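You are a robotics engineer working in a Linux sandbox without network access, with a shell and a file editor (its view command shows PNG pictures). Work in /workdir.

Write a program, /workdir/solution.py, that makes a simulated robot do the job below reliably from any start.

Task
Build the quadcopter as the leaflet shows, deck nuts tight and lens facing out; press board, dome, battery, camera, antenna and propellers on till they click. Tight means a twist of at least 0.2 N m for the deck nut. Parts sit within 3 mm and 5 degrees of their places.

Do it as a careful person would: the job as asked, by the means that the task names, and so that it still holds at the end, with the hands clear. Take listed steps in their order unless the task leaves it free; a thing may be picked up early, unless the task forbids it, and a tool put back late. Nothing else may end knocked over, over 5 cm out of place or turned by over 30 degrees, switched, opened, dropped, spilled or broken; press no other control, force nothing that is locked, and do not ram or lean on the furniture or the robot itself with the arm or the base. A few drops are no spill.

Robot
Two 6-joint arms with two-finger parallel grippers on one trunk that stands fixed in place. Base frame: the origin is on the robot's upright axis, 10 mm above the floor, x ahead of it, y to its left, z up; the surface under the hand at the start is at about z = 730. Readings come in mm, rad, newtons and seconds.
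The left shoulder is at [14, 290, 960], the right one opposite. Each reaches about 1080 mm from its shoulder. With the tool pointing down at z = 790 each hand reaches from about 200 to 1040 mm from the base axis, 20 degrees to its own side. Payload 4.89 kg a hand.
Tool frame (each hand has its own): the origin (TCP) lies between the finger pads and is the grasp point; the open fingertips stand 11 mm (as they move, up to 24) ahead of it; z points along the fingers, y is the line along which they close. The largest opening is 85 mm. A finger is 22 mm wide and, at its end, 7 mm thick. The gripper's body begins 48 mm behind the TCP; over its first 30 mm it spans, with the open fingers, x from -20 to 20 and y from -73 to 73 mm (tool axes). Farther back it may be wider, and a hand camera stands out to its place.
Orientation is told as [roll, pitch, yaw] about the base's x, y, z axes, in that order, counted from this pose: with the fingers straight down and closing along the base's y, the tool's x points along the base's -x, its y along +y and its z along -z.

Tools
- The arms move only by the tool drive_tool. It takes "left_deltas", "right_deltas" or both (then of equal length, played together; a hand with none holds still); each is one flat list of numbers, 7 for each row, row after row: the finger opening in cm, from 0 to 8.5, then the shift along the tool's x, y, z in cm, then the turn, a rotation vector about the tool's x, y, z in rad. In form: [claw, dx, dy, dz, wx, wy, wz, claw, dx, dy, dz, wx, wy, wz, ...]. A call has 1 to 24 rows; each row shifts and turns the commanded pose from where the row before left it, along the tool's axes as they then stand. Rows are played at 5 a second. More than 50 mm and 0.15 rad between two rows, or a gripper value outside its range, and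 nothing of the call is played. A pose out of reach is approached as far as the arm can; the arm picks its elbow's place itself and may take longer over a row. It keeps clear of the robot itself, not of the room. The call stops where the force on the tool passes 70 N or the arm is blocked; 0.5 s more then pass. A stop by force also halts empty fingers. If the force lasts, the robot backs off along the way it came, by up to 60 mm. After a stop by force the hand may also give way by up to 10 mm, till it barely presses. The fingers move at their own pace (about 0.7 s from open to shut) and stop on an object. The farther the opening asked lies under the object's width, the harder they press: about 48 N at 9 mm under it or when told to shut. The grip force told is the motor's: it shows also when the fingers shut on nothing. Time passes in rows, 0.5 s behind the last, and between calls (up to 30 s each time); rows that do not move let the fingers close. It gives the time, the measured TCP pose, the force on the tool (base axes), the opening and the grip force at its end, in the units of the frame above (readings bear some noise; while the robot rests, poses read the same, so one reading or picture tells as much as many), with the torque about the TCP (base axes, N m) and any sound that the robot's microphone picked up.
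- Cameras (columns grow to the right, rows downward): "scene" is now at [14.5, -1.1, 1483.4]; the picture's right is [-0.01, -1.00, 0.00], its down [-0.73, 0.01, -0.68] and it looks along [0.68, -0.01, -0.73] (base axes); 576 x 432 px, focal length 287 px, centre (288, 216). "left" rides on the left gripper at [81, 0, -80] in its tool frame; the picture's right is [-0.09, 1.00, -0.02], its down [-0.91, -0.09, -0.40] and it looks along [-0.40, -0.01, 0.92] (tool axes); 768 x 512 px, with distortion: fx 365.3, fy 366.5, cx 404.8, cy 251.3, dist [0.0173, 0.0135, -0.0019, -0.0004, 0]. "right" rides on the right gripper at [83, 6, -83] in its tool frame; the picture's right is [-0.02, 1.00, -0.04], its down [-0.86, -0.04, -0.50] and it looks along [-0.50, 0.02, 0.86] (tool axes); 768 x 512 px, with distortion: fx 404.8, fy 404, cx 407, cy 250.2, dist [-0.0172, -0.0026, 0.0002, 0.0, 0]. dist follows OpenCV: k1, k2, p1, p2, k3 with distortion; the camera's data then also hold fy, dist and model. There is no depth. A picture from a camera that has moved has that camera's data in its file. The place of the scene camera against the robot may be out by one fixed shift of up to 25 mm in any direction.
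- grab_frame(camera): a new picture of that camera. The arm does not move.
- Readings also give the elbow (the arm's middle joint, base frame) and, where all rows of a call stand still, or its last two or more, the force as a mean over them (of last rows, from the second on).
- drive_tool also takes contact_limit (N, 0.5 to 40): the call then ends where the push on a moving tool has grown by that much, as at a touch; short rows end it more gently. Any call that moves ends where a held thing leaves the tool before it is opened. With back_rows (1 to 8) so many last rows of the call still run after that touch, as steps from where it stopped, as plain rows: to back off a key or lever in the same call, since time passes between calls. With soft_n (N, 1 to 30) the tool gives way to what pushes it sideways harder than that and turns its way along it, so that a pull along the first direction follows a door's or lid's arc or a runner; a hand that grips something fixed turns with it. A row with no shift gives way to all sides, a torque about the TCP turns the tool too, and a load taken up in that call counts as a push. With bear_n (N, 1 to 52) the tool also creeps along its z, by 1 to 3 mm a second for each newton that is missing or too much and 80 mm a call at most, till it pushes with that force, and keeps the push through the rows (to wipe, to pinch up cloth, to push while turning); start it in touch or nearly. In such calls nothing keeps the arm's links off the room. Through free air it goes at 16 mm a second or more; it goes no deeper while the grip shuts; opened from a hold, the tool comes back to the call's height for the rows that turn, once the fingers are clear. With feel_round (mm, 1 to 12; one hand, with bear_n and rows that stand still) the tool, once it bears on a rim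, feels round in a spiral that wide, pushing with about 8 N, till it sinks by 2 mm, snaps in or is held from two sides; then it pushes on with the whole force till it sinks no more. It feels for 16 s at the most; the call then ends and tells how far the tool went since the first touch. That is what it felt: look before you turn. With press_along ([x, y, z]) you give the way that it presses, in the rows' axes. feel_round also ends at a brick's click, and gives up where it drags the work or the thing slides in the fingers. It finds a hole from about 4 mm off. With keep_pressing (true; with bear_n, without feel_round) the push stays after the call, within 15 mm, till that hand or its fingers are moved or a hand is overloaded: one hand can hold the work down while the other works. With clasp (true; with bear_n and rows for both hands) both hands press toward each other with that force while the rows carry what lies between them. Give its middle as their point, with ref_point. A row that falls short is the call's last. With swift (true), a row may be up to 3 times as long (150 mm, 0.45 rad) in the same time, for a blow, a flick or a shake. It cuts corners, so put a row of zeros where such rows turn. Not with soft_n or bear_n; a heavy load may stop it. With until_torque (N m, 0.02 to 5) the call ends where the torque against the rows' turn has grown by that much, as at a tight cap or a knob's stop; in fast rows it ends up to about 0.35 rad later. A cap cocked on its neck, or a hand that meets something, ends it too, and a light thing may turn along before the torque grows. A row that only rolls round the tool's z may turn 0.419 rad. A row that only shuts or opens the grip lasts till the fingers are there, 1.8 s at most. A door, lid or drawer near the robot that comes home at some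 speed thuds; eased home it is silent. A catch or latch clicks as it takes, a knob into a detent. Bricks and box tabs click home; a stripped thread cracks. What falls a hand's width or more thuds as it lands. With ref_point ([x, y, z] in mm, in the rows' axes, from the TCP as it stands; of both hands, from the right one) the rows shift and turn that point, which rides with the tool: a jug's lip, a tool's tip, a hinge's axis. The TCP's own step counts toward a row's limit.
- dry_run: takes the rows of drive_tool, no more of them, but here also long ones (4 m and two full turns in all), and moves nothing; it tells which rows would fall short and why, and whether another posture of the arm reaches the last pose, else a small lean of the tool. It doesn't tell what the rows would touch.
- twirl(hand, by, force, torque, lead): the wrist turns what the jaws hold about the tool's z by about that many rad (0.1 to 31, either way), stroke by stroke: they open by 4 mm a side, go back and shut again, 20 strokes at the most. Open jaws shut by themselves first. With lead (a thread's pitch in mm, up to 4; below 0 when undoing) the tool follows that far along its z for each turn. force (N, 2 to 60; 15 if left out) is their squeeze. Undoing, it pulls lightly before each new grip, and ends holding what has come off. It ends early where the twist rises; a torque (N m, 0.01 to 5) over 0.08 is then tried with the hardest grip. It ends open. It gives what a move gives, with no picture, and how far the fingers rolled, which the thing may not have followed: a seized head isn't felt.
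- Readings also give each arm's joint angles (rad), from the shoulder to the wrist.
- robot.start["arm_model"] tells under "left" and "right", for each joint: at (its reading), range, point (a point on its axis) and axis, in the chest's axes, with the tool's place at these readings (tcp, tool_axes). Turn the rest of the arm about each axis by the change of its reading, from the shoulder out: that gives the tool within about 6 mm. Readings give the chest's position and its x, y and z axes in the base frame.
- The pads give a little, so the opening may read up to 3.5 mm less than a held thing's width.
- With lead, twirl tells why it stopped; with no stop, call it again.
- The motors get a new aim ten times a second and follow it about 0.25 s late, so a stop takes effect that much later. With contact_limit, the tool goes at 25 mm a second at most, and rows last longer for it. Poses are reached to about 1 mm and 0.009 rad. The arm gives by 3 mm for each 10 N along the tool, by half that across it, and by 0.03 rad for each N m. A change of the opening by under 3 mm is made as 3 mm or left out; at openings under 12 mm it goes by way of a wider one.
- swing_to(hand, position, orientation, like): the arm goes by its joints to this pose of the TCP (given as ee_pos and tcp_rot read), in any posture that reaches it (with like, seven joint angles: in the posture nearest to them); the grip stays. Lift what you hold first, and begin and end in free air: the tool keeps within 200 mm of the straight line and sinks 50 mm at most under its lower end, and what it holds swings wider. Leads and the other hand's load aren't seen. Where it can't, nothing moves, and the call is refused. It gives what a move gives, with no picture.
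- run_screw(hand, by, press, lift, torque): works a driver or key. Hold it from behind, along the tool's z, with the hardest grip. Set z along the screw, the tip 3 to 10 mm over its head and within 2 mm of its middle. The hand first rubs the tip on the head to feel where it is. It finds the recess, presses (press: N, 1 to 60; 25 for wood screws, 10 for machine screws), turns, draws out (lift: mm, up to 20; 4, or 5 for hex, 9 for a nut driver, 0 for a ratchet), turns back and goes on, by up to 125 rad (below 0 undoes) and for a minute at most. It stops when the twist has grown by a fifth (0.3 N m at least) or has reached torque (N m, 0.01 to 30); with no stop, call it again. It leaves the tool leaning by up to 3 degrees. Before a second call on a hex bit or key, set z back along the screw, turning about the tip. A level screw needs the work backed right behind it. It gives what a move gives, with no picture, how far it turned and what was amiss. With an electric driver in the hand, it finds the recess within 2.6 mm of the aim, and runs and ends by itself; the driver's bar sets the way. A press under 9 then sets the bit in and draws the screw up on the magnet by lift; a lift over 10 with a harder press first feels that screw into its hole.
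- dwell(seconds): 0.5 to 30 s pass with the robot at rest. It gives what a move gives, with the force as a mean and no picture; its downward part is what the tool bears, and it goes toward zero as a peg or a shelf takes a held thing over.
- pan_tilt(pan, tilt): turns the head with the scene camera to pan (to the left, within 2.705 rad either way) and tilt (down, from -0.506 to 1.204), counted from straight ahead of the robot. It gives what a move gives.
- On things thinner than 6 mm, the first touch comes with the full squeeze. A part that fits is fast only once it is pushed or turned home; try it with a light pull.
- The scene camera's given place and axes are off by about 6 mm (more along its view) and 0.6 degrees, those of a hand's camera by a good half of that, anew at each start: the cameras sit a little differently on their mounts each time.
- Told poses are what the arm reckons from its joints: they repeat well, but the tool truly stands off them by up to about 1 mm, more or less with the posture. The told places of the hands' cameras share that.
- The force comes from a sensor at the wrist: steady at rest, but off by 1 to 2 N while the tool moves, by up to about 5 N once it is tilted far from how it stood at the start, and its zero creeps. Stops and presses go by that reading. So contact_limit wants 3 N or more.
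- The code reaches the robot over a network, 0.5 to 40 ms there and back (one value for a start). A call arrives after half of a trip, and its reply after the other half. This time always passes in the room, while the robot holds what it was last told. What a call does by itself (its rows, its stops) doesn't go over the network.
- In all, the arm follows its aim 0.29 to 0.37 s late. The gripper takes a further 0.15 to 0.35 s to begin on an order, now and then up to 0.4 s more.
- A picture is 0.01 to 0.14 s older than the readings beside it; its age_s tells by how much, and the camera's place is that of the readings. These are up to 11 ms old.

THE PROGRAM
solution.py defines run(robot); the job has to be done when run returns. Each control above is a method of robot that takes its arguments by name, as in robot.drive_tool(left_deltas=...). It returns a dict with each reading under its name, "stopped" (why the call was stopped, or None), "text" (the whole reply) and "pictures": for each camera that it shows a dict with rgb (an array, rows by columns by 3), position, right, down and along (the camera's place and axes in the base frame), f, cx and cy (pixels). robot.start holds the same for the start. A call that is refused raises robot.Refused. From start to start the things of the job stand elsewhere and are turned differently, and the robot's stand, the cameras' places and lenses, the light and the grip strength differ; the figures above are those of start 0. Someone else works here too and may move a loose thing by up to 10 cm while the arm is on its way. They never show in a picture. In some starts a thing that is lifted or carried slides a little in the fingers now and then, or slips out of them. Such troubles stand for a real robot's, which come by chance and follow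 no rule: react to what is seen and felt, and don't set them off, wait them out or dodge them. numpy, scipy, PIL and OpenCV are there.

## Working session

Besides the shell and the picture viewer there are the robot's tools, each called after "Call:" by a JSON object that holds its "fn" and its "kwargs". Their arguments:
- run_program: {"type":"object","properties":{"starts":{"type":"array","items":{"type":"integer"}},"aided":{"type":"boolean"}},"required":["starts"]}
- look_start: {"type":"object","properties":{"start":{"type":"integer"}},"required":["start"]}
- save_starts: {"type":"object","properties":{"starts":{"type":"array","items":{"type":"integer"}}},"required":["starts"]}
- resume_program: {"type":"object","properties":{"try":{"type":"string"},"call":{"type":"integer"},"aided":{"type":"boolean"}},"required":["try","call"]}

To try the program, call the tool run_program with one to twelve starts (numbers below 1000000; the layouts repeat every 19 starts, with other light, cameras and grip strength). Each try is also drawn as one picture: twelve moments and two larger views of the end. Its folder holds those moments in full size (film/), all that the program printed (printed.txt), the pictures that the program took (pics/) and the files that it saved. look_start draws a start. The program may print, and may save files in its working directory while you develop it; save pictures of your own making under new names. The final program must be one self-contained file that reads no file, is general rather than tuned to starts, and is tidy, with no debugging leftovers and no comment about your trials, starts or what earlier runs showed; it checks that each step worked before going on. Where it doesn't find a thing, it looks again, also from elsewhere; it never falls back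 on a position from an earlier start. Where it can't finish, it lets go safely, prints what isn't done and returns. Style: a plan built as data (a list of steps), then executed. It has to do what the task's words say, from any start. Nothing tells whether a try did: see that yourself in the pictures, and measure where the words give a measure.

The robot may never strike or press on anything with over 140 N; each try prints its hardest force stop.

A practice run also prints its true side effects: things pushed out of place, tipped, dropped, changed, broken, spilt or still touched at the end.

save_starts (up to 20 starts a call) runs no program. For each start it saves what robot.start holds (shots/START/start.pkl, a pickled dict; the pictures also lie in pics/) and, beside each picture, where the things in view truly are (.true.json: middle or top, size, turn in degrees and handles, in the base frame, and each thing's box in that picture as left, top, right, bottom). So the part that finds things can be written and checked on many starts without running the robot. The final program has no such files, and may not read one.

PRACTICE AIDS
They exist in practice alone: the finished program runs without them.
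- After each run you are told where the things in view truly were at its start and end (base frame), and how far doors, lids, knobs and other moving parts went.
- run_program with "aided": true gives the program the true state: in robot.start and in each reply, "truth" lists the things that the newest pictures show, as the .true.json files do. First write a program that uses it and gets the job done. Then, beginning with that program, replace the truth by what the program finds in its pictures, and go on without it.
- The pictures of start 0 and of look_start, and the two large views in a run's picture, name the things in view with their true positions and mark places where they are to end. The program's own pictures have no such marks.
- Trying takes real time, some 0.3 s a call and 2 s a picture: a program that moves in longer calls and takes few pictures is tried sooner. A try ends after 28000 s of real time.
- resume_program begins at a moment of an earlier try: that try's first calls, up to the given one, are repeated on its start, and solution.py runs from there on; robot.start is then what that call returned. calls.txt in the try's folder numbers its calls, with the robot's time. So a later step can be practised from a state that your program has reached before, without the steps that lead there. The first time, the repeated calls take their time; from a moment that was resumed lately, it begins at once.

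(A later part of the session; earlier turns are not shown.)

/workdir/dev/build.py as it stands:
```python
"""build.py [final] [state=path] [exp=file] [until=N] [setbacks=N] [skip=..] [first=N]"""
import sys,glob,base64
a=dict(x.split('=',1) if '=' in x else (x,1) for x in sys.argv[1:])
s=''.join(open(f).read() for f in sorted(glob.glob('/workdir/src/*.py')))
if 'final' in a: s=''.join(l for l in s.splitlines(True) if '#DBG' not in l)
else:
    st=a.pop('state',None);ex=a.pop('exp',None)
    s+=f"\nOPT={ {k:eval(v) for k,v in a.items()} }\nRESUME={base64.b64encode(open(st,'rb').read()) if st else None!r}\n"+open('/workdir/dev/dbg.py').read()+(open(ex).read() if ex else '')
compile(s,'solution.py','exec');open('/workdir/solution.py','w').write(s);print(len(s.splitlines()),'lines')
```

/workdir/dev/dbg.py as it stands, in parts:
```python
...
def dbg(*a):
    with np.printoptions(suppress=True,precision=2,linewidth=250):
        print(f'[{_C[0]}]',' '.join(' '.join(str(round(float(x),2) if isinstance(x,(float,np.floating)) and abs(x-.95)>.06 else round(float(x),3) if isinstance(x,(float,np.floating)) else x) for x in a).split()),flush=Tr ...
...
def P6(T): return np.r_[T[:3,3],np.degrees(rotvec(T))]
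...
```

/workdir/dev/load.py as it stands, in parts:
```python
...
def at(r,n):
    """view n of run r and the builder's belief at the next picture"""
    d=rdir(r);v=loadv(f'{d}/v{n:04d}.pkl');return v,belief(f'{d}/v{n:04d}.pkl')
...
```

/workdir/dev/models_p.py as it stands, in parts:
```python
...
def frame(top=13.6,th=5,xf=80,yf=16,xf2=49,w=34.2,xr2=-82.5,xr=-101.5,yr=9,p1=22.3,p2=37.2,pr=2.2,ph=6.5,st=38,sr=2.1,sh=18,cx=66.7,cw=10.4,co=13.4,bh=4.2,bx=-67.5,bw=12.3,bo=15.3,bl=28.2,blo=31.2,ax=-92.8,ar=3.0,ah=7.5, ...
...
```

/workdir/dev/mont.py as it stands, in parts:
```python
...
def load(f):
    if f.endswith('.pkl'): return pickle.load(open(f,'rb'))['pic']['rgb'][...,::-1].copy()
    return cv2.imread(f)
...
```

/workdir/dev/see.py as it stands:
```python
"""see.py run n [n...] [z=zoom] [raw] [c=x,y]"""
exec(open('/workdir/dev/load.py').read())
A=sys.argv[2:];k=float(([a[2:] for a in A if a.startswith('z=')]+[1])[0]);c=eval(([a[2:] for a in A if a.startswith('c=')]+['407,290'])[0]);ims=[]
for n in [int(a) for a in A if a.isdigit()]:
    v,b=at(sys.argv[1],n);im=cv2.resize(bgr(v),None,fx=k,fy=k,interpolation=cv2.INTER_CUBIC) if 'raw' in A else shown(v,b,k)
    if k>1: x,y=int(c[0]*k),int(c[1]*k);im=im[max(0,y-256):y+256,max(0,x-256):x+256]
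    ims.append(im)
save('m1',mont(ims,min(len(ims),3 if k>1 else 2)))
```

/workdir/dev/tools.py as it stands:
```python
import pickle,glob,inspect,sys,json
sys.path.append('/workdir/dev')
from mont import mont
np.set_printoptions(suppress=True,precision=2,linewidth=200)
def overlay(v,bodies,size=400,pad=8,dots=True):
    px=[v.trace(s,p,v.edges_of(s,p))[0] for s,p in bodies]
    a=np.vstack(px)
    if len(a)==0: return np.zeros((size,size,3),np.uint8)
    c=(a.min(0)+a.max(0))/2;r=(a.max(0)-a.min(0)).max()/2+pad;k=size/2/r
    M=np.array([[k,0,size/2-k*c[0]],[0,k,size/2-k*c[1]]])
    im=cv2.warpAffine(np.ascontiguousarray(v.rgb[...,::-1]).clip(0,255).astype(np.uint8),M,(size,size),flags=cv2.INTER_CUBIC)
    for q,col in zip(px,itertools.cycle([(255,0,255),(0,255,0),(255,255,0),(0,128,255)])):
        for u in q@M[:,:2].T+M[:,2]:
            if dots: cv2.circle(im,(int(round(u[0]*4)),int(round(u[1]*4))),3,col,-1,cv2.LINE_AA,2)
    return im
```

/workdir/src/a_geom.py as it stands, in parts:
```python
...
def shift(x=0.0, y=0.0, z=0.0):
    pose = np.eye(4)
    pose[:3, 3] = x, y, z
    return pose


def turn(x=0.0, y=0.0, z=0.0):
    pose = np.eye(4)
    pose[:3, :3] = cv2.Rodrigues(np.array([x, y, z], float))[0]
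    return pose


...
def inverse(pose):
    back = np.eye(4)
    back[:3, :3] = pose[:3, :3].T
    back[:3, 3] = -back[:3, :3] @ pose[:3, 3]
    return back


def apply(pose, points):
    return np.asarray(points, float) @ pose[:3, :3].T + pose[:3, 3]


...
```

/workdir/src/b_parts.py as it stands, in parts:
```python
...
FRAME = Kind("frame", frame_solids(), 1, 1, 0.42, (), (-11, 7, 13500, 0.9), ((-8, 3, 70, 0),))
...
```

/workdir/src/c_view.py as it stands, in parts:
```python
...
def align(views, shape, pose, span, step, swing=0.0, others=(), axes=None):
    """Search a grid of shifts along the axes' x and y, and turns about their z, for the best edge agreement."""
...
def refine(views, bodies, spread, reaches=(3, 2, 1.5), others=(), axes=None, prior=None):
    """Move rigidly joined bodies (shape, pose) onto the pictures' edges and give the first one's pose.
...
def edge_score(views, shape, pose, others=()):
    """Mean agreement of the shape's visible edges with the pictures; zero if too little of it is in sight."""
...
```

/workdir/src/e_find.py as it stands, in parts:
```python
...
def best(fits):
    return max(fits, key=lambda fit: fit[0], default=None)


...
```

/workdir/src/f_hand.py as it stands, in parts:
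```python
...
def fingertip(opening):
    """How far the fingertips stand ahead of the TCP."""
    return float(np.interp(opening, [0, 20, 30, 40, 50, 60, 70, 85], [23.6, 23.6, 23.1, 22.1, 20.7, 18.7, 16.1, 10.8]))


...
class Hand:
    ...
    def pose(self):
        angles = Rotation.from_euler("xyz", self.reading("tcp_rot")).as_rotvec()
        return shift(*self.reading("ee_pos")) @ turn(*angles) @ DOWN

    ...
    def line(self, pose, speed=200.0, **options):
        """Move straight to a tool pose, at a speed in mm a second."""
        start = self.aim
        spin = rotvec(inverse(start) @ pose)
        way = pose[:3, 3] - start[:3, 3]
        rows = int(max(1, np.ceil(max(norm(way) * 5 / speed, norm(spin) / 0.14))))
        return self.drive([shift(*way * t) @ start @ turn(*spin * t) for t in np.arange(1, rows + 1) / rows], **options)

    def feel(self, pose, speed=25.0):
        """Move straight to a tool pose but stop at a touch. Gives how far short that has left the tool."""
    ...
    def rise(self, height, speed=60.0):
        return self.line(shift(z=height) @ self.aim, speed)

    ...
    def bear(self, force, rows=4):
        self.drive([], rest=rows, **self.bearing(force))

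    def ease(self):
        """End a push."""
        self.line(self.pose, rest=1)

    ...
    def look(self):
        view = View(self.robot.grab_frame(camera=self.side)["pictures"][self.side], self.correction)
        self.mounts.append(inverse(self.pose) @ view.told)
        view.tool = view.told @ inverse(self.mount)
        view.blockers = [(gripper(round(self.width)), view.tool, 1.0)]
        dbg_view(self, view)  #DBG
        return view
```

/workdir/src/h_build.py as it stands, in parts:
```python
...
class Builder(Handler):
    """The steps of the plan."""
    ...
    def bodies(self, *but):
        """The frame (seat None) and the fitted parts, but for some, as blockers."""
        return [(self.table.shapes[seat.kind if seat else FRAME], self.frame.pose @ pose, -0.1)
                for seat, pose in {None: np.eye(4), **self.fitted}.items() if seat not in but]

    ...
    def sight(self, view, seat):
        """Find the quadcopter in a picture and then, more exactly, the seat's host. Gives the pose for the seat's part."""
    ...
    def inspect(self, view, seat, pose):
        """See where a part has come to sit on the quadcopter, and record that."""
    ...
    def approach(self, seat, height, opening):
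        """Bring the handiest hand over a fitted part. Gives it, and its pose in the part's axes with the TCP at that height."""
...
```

```bash
cd /workdir; dev/lg 021_start0 203 1950 150 | grep -v "^\[[0-9]*\] \. \|follow frame\|MARK" | uniq
```

```text
[203] ===== 19 set the antenna on its seat cpu 1.21
[203] pick antenna right 0.03 [ 638.41 -437.83 738.45 -87.3 60.96 81.41] grip [ -20.42 -0. 27.63 85.55 0. -158.37]
[205] follow antenna 1.44 [ 0.05 0.2 -0.65 -1.08 -0. -0.08] True
[207] follow antenna 1.19 [ 0.01 0.13 -0.16 0.12 0. 0.01] True
[210] follow antenna 0.86 [ 0.13 0.68 -1.91 -0. 0. -0. ] True
[210] in hand [ 1.05 0.36 -1.65 0.14 0.02 -0.02]
[213] regard 0.65 [-0.12 -0.01 -0. -0. -0. -0. ]
[218] follow antenna 0.83 [-1.15 -0.4 3.44 -0.14 -0.05 1.11] True
[218] pick antenna right 0.15 [ 633.11 -421.86 730.24 0. -0. 136.11] grip [ 0. 0. 40.26 -0. -0. -150. ]
[220] follow antenna 1.04 [-0. -0.18 -0. 0. 0. 0.51] True
[222] follow antenna 1.006 [-0.14 -0.01 0. -0. 0. 0.87] True
[225] follow antenna 0.904 [-0.08 -0.66 -0. 0. -0. -1.77] True
[225] in hand [-1.07 -0.34 -0.01 -0.03 0.13 -1.6 ]
[229] regard 1.11 [-0.03 0.08 0. -0. -0. 0. ]
[229] host [-0.3 0.04 0. 0. 0. -0. ] 0.6
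[231] regard 0.93 [ 0.12 -0.07 -0. -0. 0. 0. ]
[231] host [-0.3 0.2 0. -0. 0. 0.19] 0.58
[234] GAP antenna [0 0] [-0.59 0.13 0.87 -0.06 -0.15 -0.29]
[238] host [-0.11 0.2 0. 0. 0. 0.22] 0.59
[238] INSPECT antenna 0.968 [-0.03 0.05 1.51 -0.02 -0.01 0.91] -120.1
[238] ===== 20 press the antenna home cpu 4.79
[241] host [-0.12 0.13 0. 0. 0. 0.2 ] 0.6
[242] TOUCH [ 0.04 -0.41 -1.62 0.29 -0. -0.27]
[243] PRESS 12 [-0.25 -0.07 0.28 0.4 -0. -0.27] [-2.4 -0.1 12.1]
[244] PRESS 22 [-2.35 -0.18 1.78 0.63 -0. -0.27] [-6.6 2.3 22.6]
[245] PRESS 32 [-4.19 -0.72 3.68 0.69 -0.17 -0.39] [-12.5 4.2 31.9]
[246] PRESS 42 [-6.18 -0.55 5.98 0.8 -0.29 -0.39] [-18.3 6.4 42.6]
[247] PRESS 52 [-5.23 -0.08 6.18 1.03 0.11 -0.33] [-17.1 4.7 54.2]
[250] host [ 0.29 -0.06 0. -0. -0. -0.21] 0.65
[250] INSPECT antenna 0.87 [ 0.01 -0.01 1.88 0.01 -0.02 -0.19] -120.1
[250] NOSNAP
[250] ===== 21 set the yellow propeller on its seat cpu 6.25
[250] pick yellow propeller right 0.11 [ 681.05 -250.64 730.24 0. -0. 155.08] grip [ 0. 0. 24.58 0. 0. 180. ]
[253] follow yellow propeller 1.16 [-0.66 0.08 -0. 0. 0. -0.01] True
[255] follow yellow propeller 1.12 [ 0.07 -0.02 0. -0. 0. 0.03] True
[258] follow yellow propeller 1.04 [-0.25 -0.47 -0. 0. 0. 0.04] True
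[258] in hand [ 0.32 0.09 0.03 -0.04 -0.48 0.12]
[261] regard 0.972 [-0.06 -0.01 0. -0. -0. -0. ]
[261] host [ 0.16 0.29 0. -0. 0. -2.43] 0.83
[263] regard 0.964 [ 0.04 0. 0. 0. -0. -0. ]
[263] host [-0.02 0.13 0. -0. 0. -0.07] 0.74
[266] GAP yellow propeller [0 0] [-0.44 -0.12 -0.33 -0.04 -0.19 0.34]
[270] host [ 0.02 -0.08 0. -0. 0. 0.04] 0.65
[270] INSPECT yellow propeller 1.11 [ 0. -0.03 0.03 -0.02 -0.02 0.03] -179.66
[270] ===== 22 press the yellow propeller home cpu 8.73
[270] ===== 23 set the red propeller on its seat cpu 8.73
[270] pick red propeller right 0.2 [ 838.17 -304.81 730.24 0. -0. 87.55] grip [ 0. 0. 24.58 0. 0. 0. ]
[272] follow red propeller 1.19 [ 1.08 0.49 -0. 0. 0. -0.1 ] True
[274] follow red propeller 1.13 [-0.07 -0.12 -0. -0. 0. -0.03] True
[278] follow red propeller 0.973 [ 0.25 0.21 0. 0. -0. 0. ] True
[278] in hand [-0.18 -0.08 -0.07 -0.14 0. -0.12]
[281] regard 0.965 [-0.02 -0.08 0. 0. 0. 0. ]
[281] host [0.01 0.15 0. 0. 0. 0.12] 0.78
[283] regard 0.957 [ 0.07 -0.02 0. -0. 0. 0. ]
[283] host [-0.03 -0.05 0. 0. 0. 0.11] 0.75
[285] GAP red propeller [0 0] [ 0.72 -0.32 -0.12 -0.14 -0.17 0.15]
[289] host [ 0.41 -0.15 0. -0. 0. 0.22] 0.61
[289] INSPECT red propeller 0.949 [ 0. -0.04 -0.58 -0.02 0.04 -0.22] 0.15
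[289] ===== 24 press the red propeller home cpu 11.32
[289] ===== 25 set the yellow propeller on its seat cpu 11.32
[289] pick yellow propeller right 0.88 [ 743.46 -406.11 730.24 0. -0. 163.59] grip [ 0. 0. 24.58 0. 0. 180. ]
[291] follow yellow propeller 1.16 [-0.37 -0.17 -0. -0. 0. 0.12] True
[293] follow yellow propeller 1.12 [-0.04 0. 0. -0. 0. -0.01] True
[296] follow yellow propeller 1.04 [-0.33 0.43 -0. 0. 0. 0. ] True
[296] in hand [-0.02 0.08 0.18 -0.06 -0.09 0.01]
[299] regard 0.84 [-0.13 -0.02 -0. -0. -0. -0. ]
[299] host [-0.52 0.27 -0. 0. -0. -0.26] 0.66
[301] regard 0.917 [ 0.04 -0.01 -0. -0. -0. 0. ]
[301] host [ 0.39 2.31 -0. 0. -0. -1.83] 0.57
[303] GAP yellow propeller [0 0] [ 0.06 0.01 -0.17 0.17 0.19 -0.16]
[307] host [ 0.24 -2.57 0. -0. 0. 1.88] 0.58
[307] INSPECT yellow propeller 1.12 [ 0.01 0.06 -0.23 0.01 0. -1.74] -0.16
[307] ===== 26 press the yellow propeller home cpu 14.08
[307] ===== 27 set the red propeller on its seat cpu 14.08
[307] pick red propeller right 0.19 [ 513.29 -283.45 730.24 -0. -0. 91.08] grip [ 0. 0. 24.58 0. 0. 180. ]
[309] follow red propeller 1.21 [-0.86 0.29 -0. 0. -0. -0.32] True
[312] follow red propeller 1.17 [ 0.06 0. -0. 0. -0. -0.03] True
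[316] follow red propeller 1.02 [-0.13 -0.43 0. -0. 0. -0.06] True
[316] in hand [-0.05 0.12 -0.02 0.12 0.03 -0.14]
[319] regard 0.995 [-0.06 -0. 0. -0. 0. 0. ]
[319] host [-0.53 -1.14 -0. 0. -0. -0.24] 0.33
[321] regard 0.962 [ 0.08 -0.01 0. -0. 0. 0. ]
[321] host [ 0.13 1.8 0. -0. 0. -1.17] 0.84
[323] GAP red propeller [0 0] [-0.21 -0.49 0.63 -0.17 -0.25 -0.05]
[327] host [ 0.01 -0.14 0. 0. 0. 0.12] 0.63
[327] INSPECT red propeller 0.959 [-0. -0.03 0.83 -0.02 -0.05 -0.44] 179.95
[327] ===== 28 press the red propeller home cpu 17.23
[330] host [ 0.02 -0. 0. 0. 0. 0.02] 0.64
[331] TOUCH [-0.31 0.04 -1.35 -0.11 -0.17 -0.12]
[332] PRESS 12 [-0.33 0.35 0.25 -0.4 -0.29 -0.06] [-0.7 -1.1 13.1] snap
[335] host [ 0.06 0.13 0. 0. 0. -0.15] 0.67
[335] INSPECT red propeller 0.921 [-0. -0. 0.07 0.01 -0. 0.07] 179.81
[337] END
```

```bash
cd /workdir && dev/lg 021_start0 231 267 150 | grep  "^\[[0-9]*\] \. " | uniq; grep snap runs/021*/log.txt | cut -c1-60; ls runs/021*/film; python dev/see.py 021 218 231 238 241 250 301 z=2
```

```text
[232] . r 387.7 [544.3 -44.3 794. ] F [-0.2 -0.2 0.8] Tz 0.04 w 13.2 48.0
[233] . r 388.7 [543.4 -43.1 794. ] F [ 0. -0.3 0.7] Tz 0.02 w 13.2 47.8
[234] . r 390.9 [543.5 -43. 785.1] F [ 0. -0.3 1.1] Tz 0.03 w 13.2 47.7 the force on the tool changed by as much as was asked; the commanded pose now 
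[235] . r 391.9 [543.5 -42.9 785.1] F [-0.2 -0.3 1.3] Tz 0.03 w 13.2 48.3
[236] . r 393.9 [543.5 -42.9 785.1] F [ 0.1 -0.4 0.4] Tz 0.03 w 22.4 0.0
[237] . r 395.4 [543.3 -43. 825.3] F [-0.1 -0.7 0. ] Tz 0.0 w 22.4 0.1
[239] . r 397.9 [543.1 -43.3 826.1] F [-0.1 -0.5 0.1] Tz 0.02 w 0.0 38.5
[240] . r 399.3 [543.1 -43.3 826. ] F [-0.2 -0.3 0. ] Tz 0.03 w 0.0 38.6
[242] . r 402.4 [543.3 -43.1 802.5] F [-0.3 -0.4 0.8] Tz 0.0 w 0.0 38.8 the force on the tool changed by as much as was asked; the commanded pose now 
[243] . r 404.2 [542.9 -43.3 800.6] F [-2.4 -0.1 12.1] Tz 0.03 w 0.0 37.8
[244] . r 406.0 [541. -42.4 799.1] F [-6.6 2.3 22.6] Tz 0.01 w 0.0 38.0
[245] . r 407.9 [539.5 -41.2 797.2] F [-12.5 4.2 31.9] Tz -0.01 w 0.0 38.1
[246] . r 409.7 [537.6 -40.6 794.9] F [-18.3 6.4 42.6] Tz -0.01 w 0.0 37.5
[247] . r 411.5 [538.3 -41.4 794.7] F [-17.1 4.7 54.2] Tz 0.0 w 0.0 37.8
[248] . r 412.5 [537.5 -43.7 796.2] F [-0.9 1.3 7.3] Tz 0.03 w 0.0 37.8
[249] . r 414.2 [542.2 -46.8 833.7] F [ 0. -0.4 -0.5] Tz 0.02 w 0.0 38.6
[251] . r 418.3 [ 618.5 -159. 829.5] F [-0.8 -0.3 0.4] Tz 0.02 w 24.9 0.0
[252] . r 421.3 [ 680.9 -250. 825.3] F [-0.2 -0.1 0. ] Tz 0.02 w 24.9 0.0
[254] . r 424.5 [ 681.8 -250.7 773.9] F [-0.2 -0.2 0.6] Tz 0.02 w 24.9 0.0
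[256] . r 426.4 [ 681.9 -250.6 754.5] F [-0.1 -0.3 1.4] Tz 0.0 w 24.9 0.0 the force on the tool changed by as much as was asked; the commanded pose no
[257] . r 428.4 [ 682. -250.6 754.9] F [-0.1 -0.1 1.8] Tz 0.0 w 15.6 47.5
[259] . r 429.6 [ 682.1 -250.6 774.6] F [-0.2 -0.5 -0.2] Tz 0.0 w 15.6 48.4
[260] . r 432.3 [732.6 -36.1 826.9] F [ 0. -0.6 0.2] Tz 0.0 w 15.6 48.0
[262] . r 434.5 [735.1 -40.1 803.6] F [ 0.1 -0.2 0.4] Tz 0.03 w 15.6 47.5
[264] . r 436.0 [734.8 -40. 801.5] F [-0.2 -0.1 0.5] Tz 0.02 w 15.6 47.2
[265] . r 437.1 [735.9 -40.1 801.7] F [-0.2 -0.5 0.4] Tz 0.03 w 15.6 48.3
[266] . r 439.5 [735.9 -40. 791.9] F [-0.3 -0.7 0.4] Tz 0.02 w 15.6 48.3 the force on the tool changed by as much as was asked; the commanded pose now
[267] . r 440.5 [735.8 -40. 792.1] F [-1.1 -1. 0. ] Tz 0.01 w 15.6 47.8
[266] . r 439.5 [735.9 -40. 791.9] F [-0.3 -0.7 0.4] Tz 0.02
[285] . r 465.9 [591.3 20.3 792.2] F [-0.1 -0.7 0.1] Tz 0.01
[303] . r 492.8 [ 536.1 -121.2 791.9] F [-0.3 -0.1 -0.2] Tz 
[332] . r 533.6 [ 674.5 -180.7 806.7] F [-0.7 -1.1 13.1] Tz 
[332] PRESS 12 [-0.33 0.35 0.25 -0.4 -0.29 -0.06] [-0.7 -1.1
00_342s.png
01_361s.png
02_383s.png
03_383s.png
04_404s.png
05_426s.png
06_450s.png
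07_476s.png
08_502s.png
09_502s.png
10_529s.png
11_542s.png
```

View /workdir/v/m1.png

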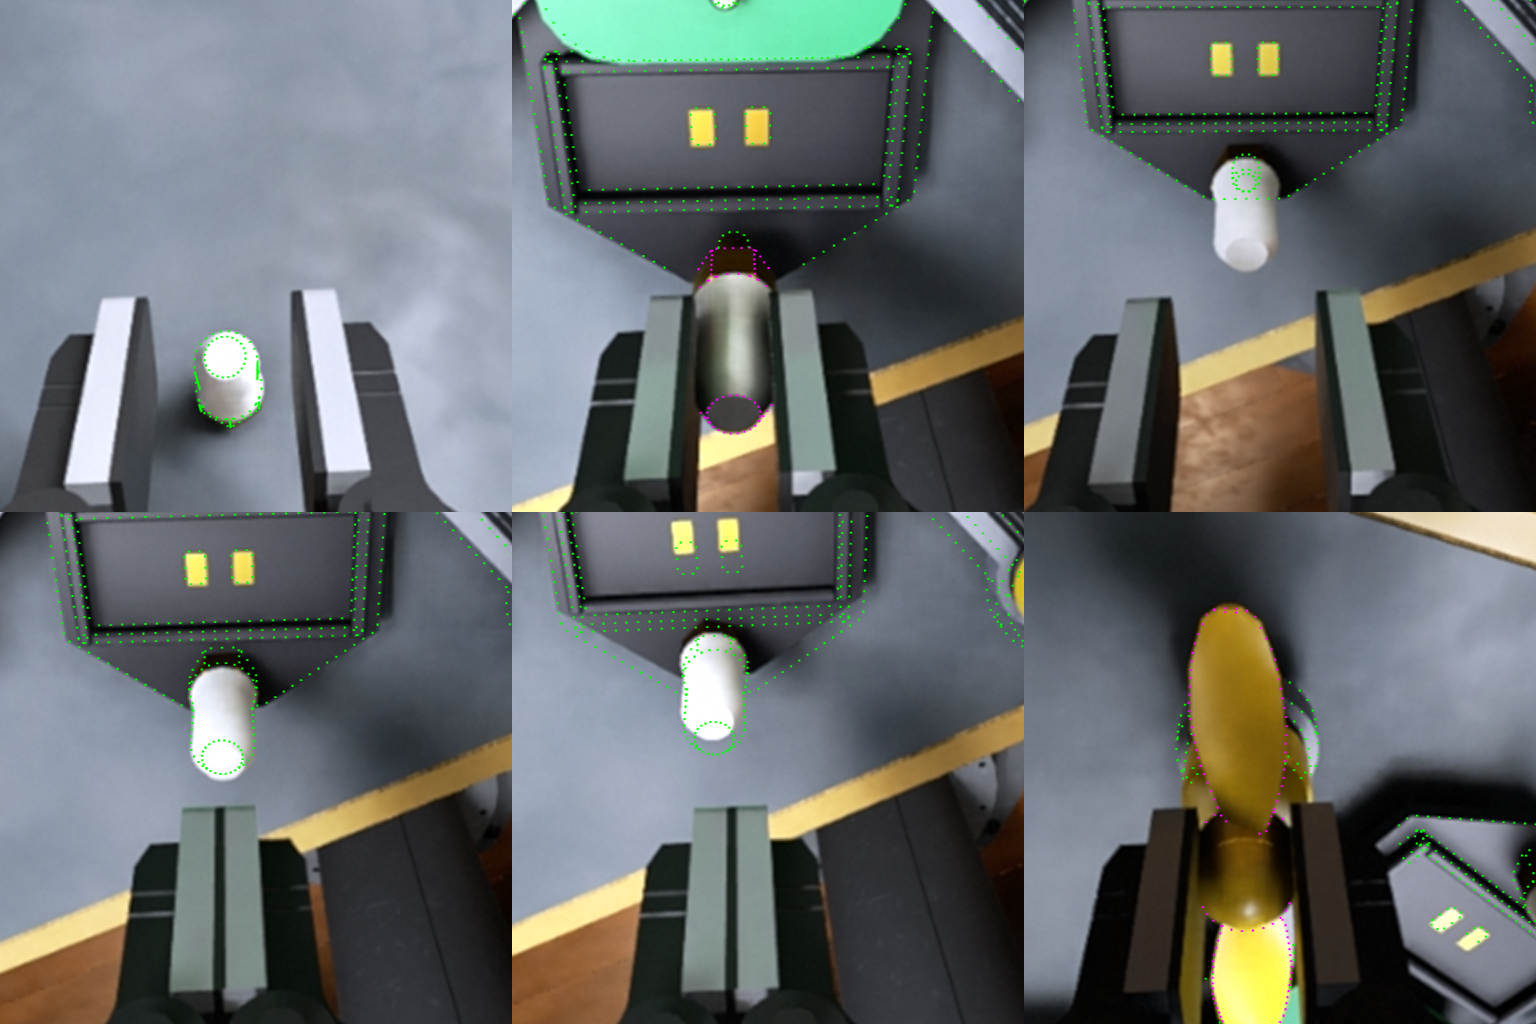

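```bash
cd /workdir && cat > dev/exp3.py <<'E'
def press(self, seat):
    hand, grip = self.approach(seat, self.table.shapes[seat.kind].corners[:, 2].max() + fingertip(0), 0)
    hand.grip(0)
    tool = self.sight(hand.look(), seat) @ grip
    hand.heard = ""
    hand.feel(shift(z=-2) @ tool, 15)
    for force in (8,14,22,30):
        hand.bear(force, 5)
        dbg("PRESS", force, P6(inverse(tool) @ hand.pose), hand.force, hand.heard)  #DBG
        hand.look()
        if 'snap' in hand.heard: return
    hand.ease()
    hand.line(shift(z=35) @ tool, 60, rest=1)
    hand.grip(22)
    tool = self.sight(hand.look(), seat) @ grip @ shift(z=17)
    hand.feel(tool)
    hand.grip(0)
    for force in (8,12,16,22,30,40,50):
        hand.bear(force, 5)
        dbg("HELD", force, P6(inverse(tool) @ hand.pose), hand.force, hand.width,hand.heard)  #DBG
        if 'snap' in hand.heard: break
    hand.look()
    hand.ease();hand.grip(22);hand.rise(40)
    self.inspect(hand.look(), seat, self.frame.pose @ self.fitted[seat])
Builder.press=press
E
python dev/build.py state=runs/016_start0/state0203.z setbacks=1 first=19 until=21 exp=dev/exp3.py
```

```text
1819 lines
```

Call:
{"fn": "resume_program", "kwargs": {"try": "016_start0", "call": 203}}

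```text
start 0: the program ran to its end; ended at 438 s after 65 calls; force stops 0; side effects: the hand isn't clear of qc antenna; picture: runs/022_start0/film.png
truly, at the start (base frame, mm): quadcopter frame middle [844.0, -77.0, 746.0], turned 83.0 degrees; red motor arm middle [692.0, 376.0, 747.0], turned 64.0 degrees; yellow motor arm middle [676.0, 31.0, 747.0], turned -19.0 degrees; red motor arm middle [770.0, 58.0, 747.0], turned -91.0 degrees; yellow motor arm middle [547.0, 11.0, 747.0], turned 92.0 degrees; deck plate middle [676.0, -112.0, 738.0], turned -135.0 degrees; deck nut middle [885.0, 273.0, 737.0], turned -125.0 degrees; deck nut middle [650.0, 262.0, 737.0], turned 72.0 degrees; flight board middle [847.0, 103.0, 736.0], turned -124.0 degrees; clear dome middle [572.0, -195.0, 747.0], turned -22.0 degrees; flight battery middle [741.0, -334.0, 741.0], turned 108.0 degrees; flight camera middle [778.0, -211.0, 741.0], turned -100.0 degrees; stub antenna middle [632.0, -422.0, 737.0], turned 111.0 degrees; red propeller middle [513.0, -283.0, 738.0], turned -89.0 degrees; yellow propeller middle [680.0, -250.0, 738.0], turned -25.0 degrees; red propeller middle [837.0, -304.0, 738.0], turned -93.0 degrees
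truly, at the end (base frame, mm): quadcopter frame middle [625.0, -75.0, 746.0], turned 70.0 degrees; yellow motor arm middle [573.0, -106.0, 753.0], turned -156.0 degrees; red motor arm middle [608.0, -16.0, 753.0], turned 113.0 degrees; yellow motor arm middle [698.0, -52.0, 753.0], turned 22.0 degrees; deck plate middle [635.0, -78.0, 759.0], turned -110.0 degrees; deck nut middle [650.0, 262.0, 737.0], turned 72.0 degrees; flight board middle [847.0, 103.0, 736.0], turned -124.0 degrees; clear dome middle [572.0, -195.0, 747.0], turned -22.0 degrees; flight battery middle [741.0, -334.0, 741.0], turned 108.0 degrees; stub antenna middle [548.0, -46.0, 761.0], turned 130.0 degrees; red propeller middle [513.0, -283.0, 738.0], turned -89.0 degrees; yellow propeller middle [680.0, -250.0, 738.0], turned -25.0 degrees; yellow propeller middle [743.0, -405.0, 738.0], turned -16.0 degrees; arm rest bar middle [561.0, 204.0, 737.0], turned 105.0 degrees; deck trestle middle [786.0, 204.0, 736.0], turned -108.0 degrees; printed board case middle [619.0, 578.0, 739.0], turned 17.0 degrees
```

```bash
cd /workdir; dev/lg 022_start0 228 1950 150 | grep -v "^\[[0-9]*\] \. \|MARK" | uniq; ls runs/022*/v*
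```

```text
[230] regard 1.11 [-0.06 0.02 0. -0. -0. 0. ]
[230] follow frame 1.15 [-0.46 0.49 0. 0. 0. 0.41] True
[230] host [-0.5 -0.2 0. -0. 0. -0.27] 0.6
[232] regard 0.79 [ 0.12 -0.04 -0. 0. 0. 0. ]
[232] follow frame 0.946 [-0.06 -0.12 -0. 0. -0. -0.08] True
[232] host [-0.72 -0.1 0. 0. 0. -0.15] 0.58
[234] GAP antenna [0 0] [-0.23 -0.26 1.06 -0.15 0.13 0.21]
[238] follow frame 1.05 [ 0. 0.01 -0. -0. 0. -0.03] True
[238] host [-0.52 -0.1 0. -0. 0. -0.16] 0.6
[238] INSPECT antenna 1.01 [ 0. -0.01 1.39 0.01 0. 0.23] -119.94
[238] ===== 20 press the antenna home cpu 5.07
[241] follow frame 1.06 [-0.04 -0.15 -0. -0. -0. -0.01] True
[241] host [-0.52 -0.14 0. 0. 0. -0.19] 0.6
[243] PRESS 8 [-0.85 -0.24 -1.22 -0.17 0. -0.14] [-0.7 -0.5 7.6]
[245] PRESS 14 [-1.5 0.03 0.98 -0. -0.11 -0.26] [-3.4 0.7 13.9]
[247] PRESS 22 [-2.28 -0.3 1.58 0.11 -0.11 -0.26] [-7. 1.7 21.2]
[249] PRESS 30 [-4.21 -0.26 2.98 0.29 -0.23 -0.26] [-11.7 4.5 31.3]
[254] follow frame 1.4 [ 1.2 0.26 0. 0. -0. 0.19] True
[254] host [ 0.47 0.03 0. -0. 0. -0.08] 0.61
[257] HELD 8 [ 0.01 -0.25 0.48 0.29 0. 0.16] [-0.5 -0.9 7.5] 13.2
[258] HELD 12 [-0.49 -0.16 1.88 0.29 -0.17 0.16] [-2.9 0.5 11.2] 13.2
[259] HELD 16 [-0.75 -0.27 2.68 0.29 0. 0.16] [-3.6 0.3 16.5] 13.2
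[260] HELD 22 [-1.01 -0.38 3.08 0.4 0.4 0.16] [-3.8 -0.4 22.2] 13.2
[261] HELD 30 [-4.21 -0.27 7.38 0.52 -0.17 0.04] [-11.1 3.6 29.1] 13.2
[262] HELD 40 [-3.63 -0.18 7.58 0.8 -0.11 0.04] [-12.1 3.9 42.6] 13.2
[263] HELD 50 [-3.13 -0.28 7.88 0.69 0.23 0.04] [-11.7 2.9 51.1] 13.2
[268] follow frame 1.25 [3.81 1.74 0. 0. 0. 0.8 ] True
[268] host [-0.25 0.37 0. 0. 0. 0.7 ] 0.61
[268] INSPECT antenna 1.07 [-0. 0.01 0.51 -0.01 0. 0.68] -119.94
[268] ===== 21 set the yellow propeller on its seat cpu 7.32
[268] END
runs/022_start0/v0205.pkl
runs/022_start0/v0207.pkl
runs/022_start0/v0210.pkl
runs/022_start0/v0213.pkl
runs/022_start0/v0219.pkl
runs/022_start0/v0221.pkl
runs/022_start0/v0223.pkl
runs/022_start0/v0226.pkl
runs/022_start0/v0230.pkl
runs/022_start0/v0232.pkl
runs/022_start0/v0238.pkl
runs/022_start0/v0241.pkl
runs/022_start0/v0244.pkl
runs/022_start0/v0246.pkl
runs/022_start0/v0248.pkl
runs/022_start0/v0250.pkl
runs/022_start0/v0254.pkl
runs/022_start0/v0264.pkl
runs/022_start0/v0268.pkl
```

```bash
cd /workdir && cat > /tmp/a.py <<'E'
exec(open('/workdir/dev/load.py').read())
np.set_printoptions(suppress=True,precision=2)
for n in (241,244,246,248,250,264):
    v,b=at('022',n);f=b.frame;sh=b.table.shapes[FRAME]
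    r=[]
    for a in (0,-.03,-.06,-.1,-.15,-.2):
        p=f.pose@shift(-100)@turn(y=a)@shift(100)
        p=align([v],sh,p,8,1,0.03,b.bodies(None))
        p=refine([v],[(sh,p)],(5,5,5,.1,.1,.1),(4,3,2,1.5),[(s,p@inverse(f.pose)@q,w) for s,q,w in b.bodies(None)])
        r.append((edge_score([v],sh,p,[(s,p@inverse(f.pose)@q,w) for s,q,w in b.bodies(None)]),p))
    s,p=best(r);print(n,round(s,2),P6(inverse(f.pose)@p),apply(inverse(f.pose)@p,[[-104,0,0],[82,0,0]]).ravel())
E
python /tmp/a.py; python dev/see.py 022 244 246 248 250 264 268 z=2
```

```text
241 0.6 [-0.49 -0.3   0.17 -0.14  0.03 -0.19] [-104.49    0.04    0.22   81.5    -0.57    0.14]
244 0.61 [-0.53  0.04  1.35 -0.01 -0.8  -0.2 ] [-104.52    0.41   -0.1    81.46   -0.25    2.49]
246 0.44 [-0.33  0.21  6.22 -0.23 -4.4   0.11] [-104.03    0.     -1.75   81.43    0.38   12.51]
248 0.45 [-0.15 -0.1   9.74 -0.27 -7.21 -0.17] [-103.33    0.17   -3.32   81.2    -0.31   20.04]
250 0.3 [  2.3   -0.57  17.6    1.22 -10.73   0.28] [-99.88  -0.87  -1.78  82.86  -0.34  32.87]
264 0.3 [  6.51   1.29  23.48  -2.22 -13.42   1.79] [-94.59  -2.39  -0.59  86.24   4.2   42.46]
```

View /workdir/v/m1.png

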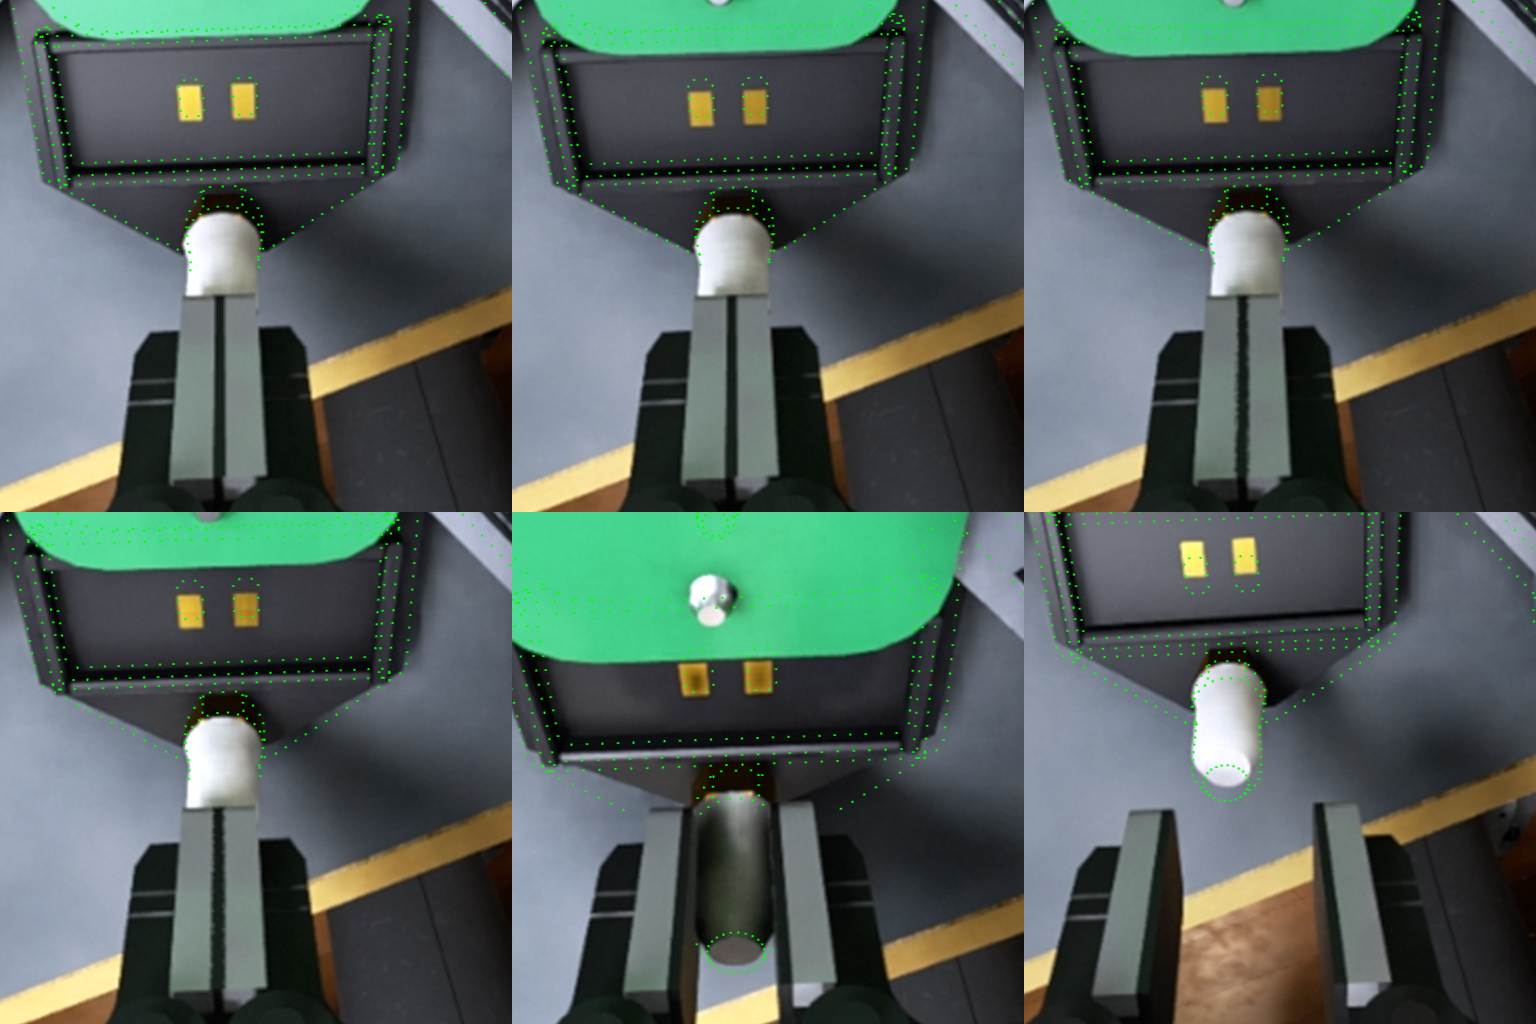

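```bash
cd /workdir && grep -h heard runs/022*/log.txt | cut -c1-250; dev/lg 022 254 268 140 | grep "\] \. "; grep -h -o "'heard': '[^']*'" runs/*/log.txt | sort | uniq -c
```

```text
[265] . r 434.4 [542.2 -43.9 777.3] F [3.1 3.9 6.6] Tz 0.06 w 13.2 48.1 {'heard': 'snap'}
[255] . r 418.5 [545.5 -44.4 784. ] F [-0.5 -0.3 0.5] Tz 0.02 w 22.0 0.0
[256] . r 420.5 [545.5 -44.5 784. ] F [-0.3 -0.3 0.4] Tz 0.04 w 13.2 47.9
[257] . r 422.3 [545.2 -44. 783.4] F [-0.5 -0.9 7.5] Tz 0.02 w 13.2 47.6
[258] . r 424.2 [544.7 -43.9 782. ] F [-2.9 0.5 11.2] Tz 0.02 w 13.2 47.7
[259] . r 426.0 [544.5 -43.7 781.2] F [-3.6 0.3 16.5] Tz 0.01 w 13.2 47.7
[260] . r 427.8 [544.3 -43.5 780.8] F [-3.8 -0.4 22.2] Tz -0.01 w 13.2 47.5
[261] . r 429.6 [541.3 -42.4 776.5] F [-11.1 3.6 29.1] Tz -0.01 w 13.2 48.0
[262] . r 431.5 [541.8 -42.7 776.3] F [-12.1 3.9 42.6] Tz 0.01 w 13.2 48.1
[263] . r 433.3 [542.3 -42.8 776. ] F [-11.7 2.9 51.1] Tz -0.01 w 13.2 48.3
[265] . r 434.4 [542.2 -43.9 777.3] F [3.1 3.9 6.6] Tz 0.06 w 13.2 48.1 {'heard': 'snap'}
[266] . r 436.6 [542.3 -44. 777.5] F [0.4 0. 0.4] Tz 0.02 w 21.6 0.1
[267] . r 438.1 [540.3 -46. 813.4] F [-0.1 -0.5 0. ] Tz 0.02 w 21.6 0.0
      9 'heard': 'snap'
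```

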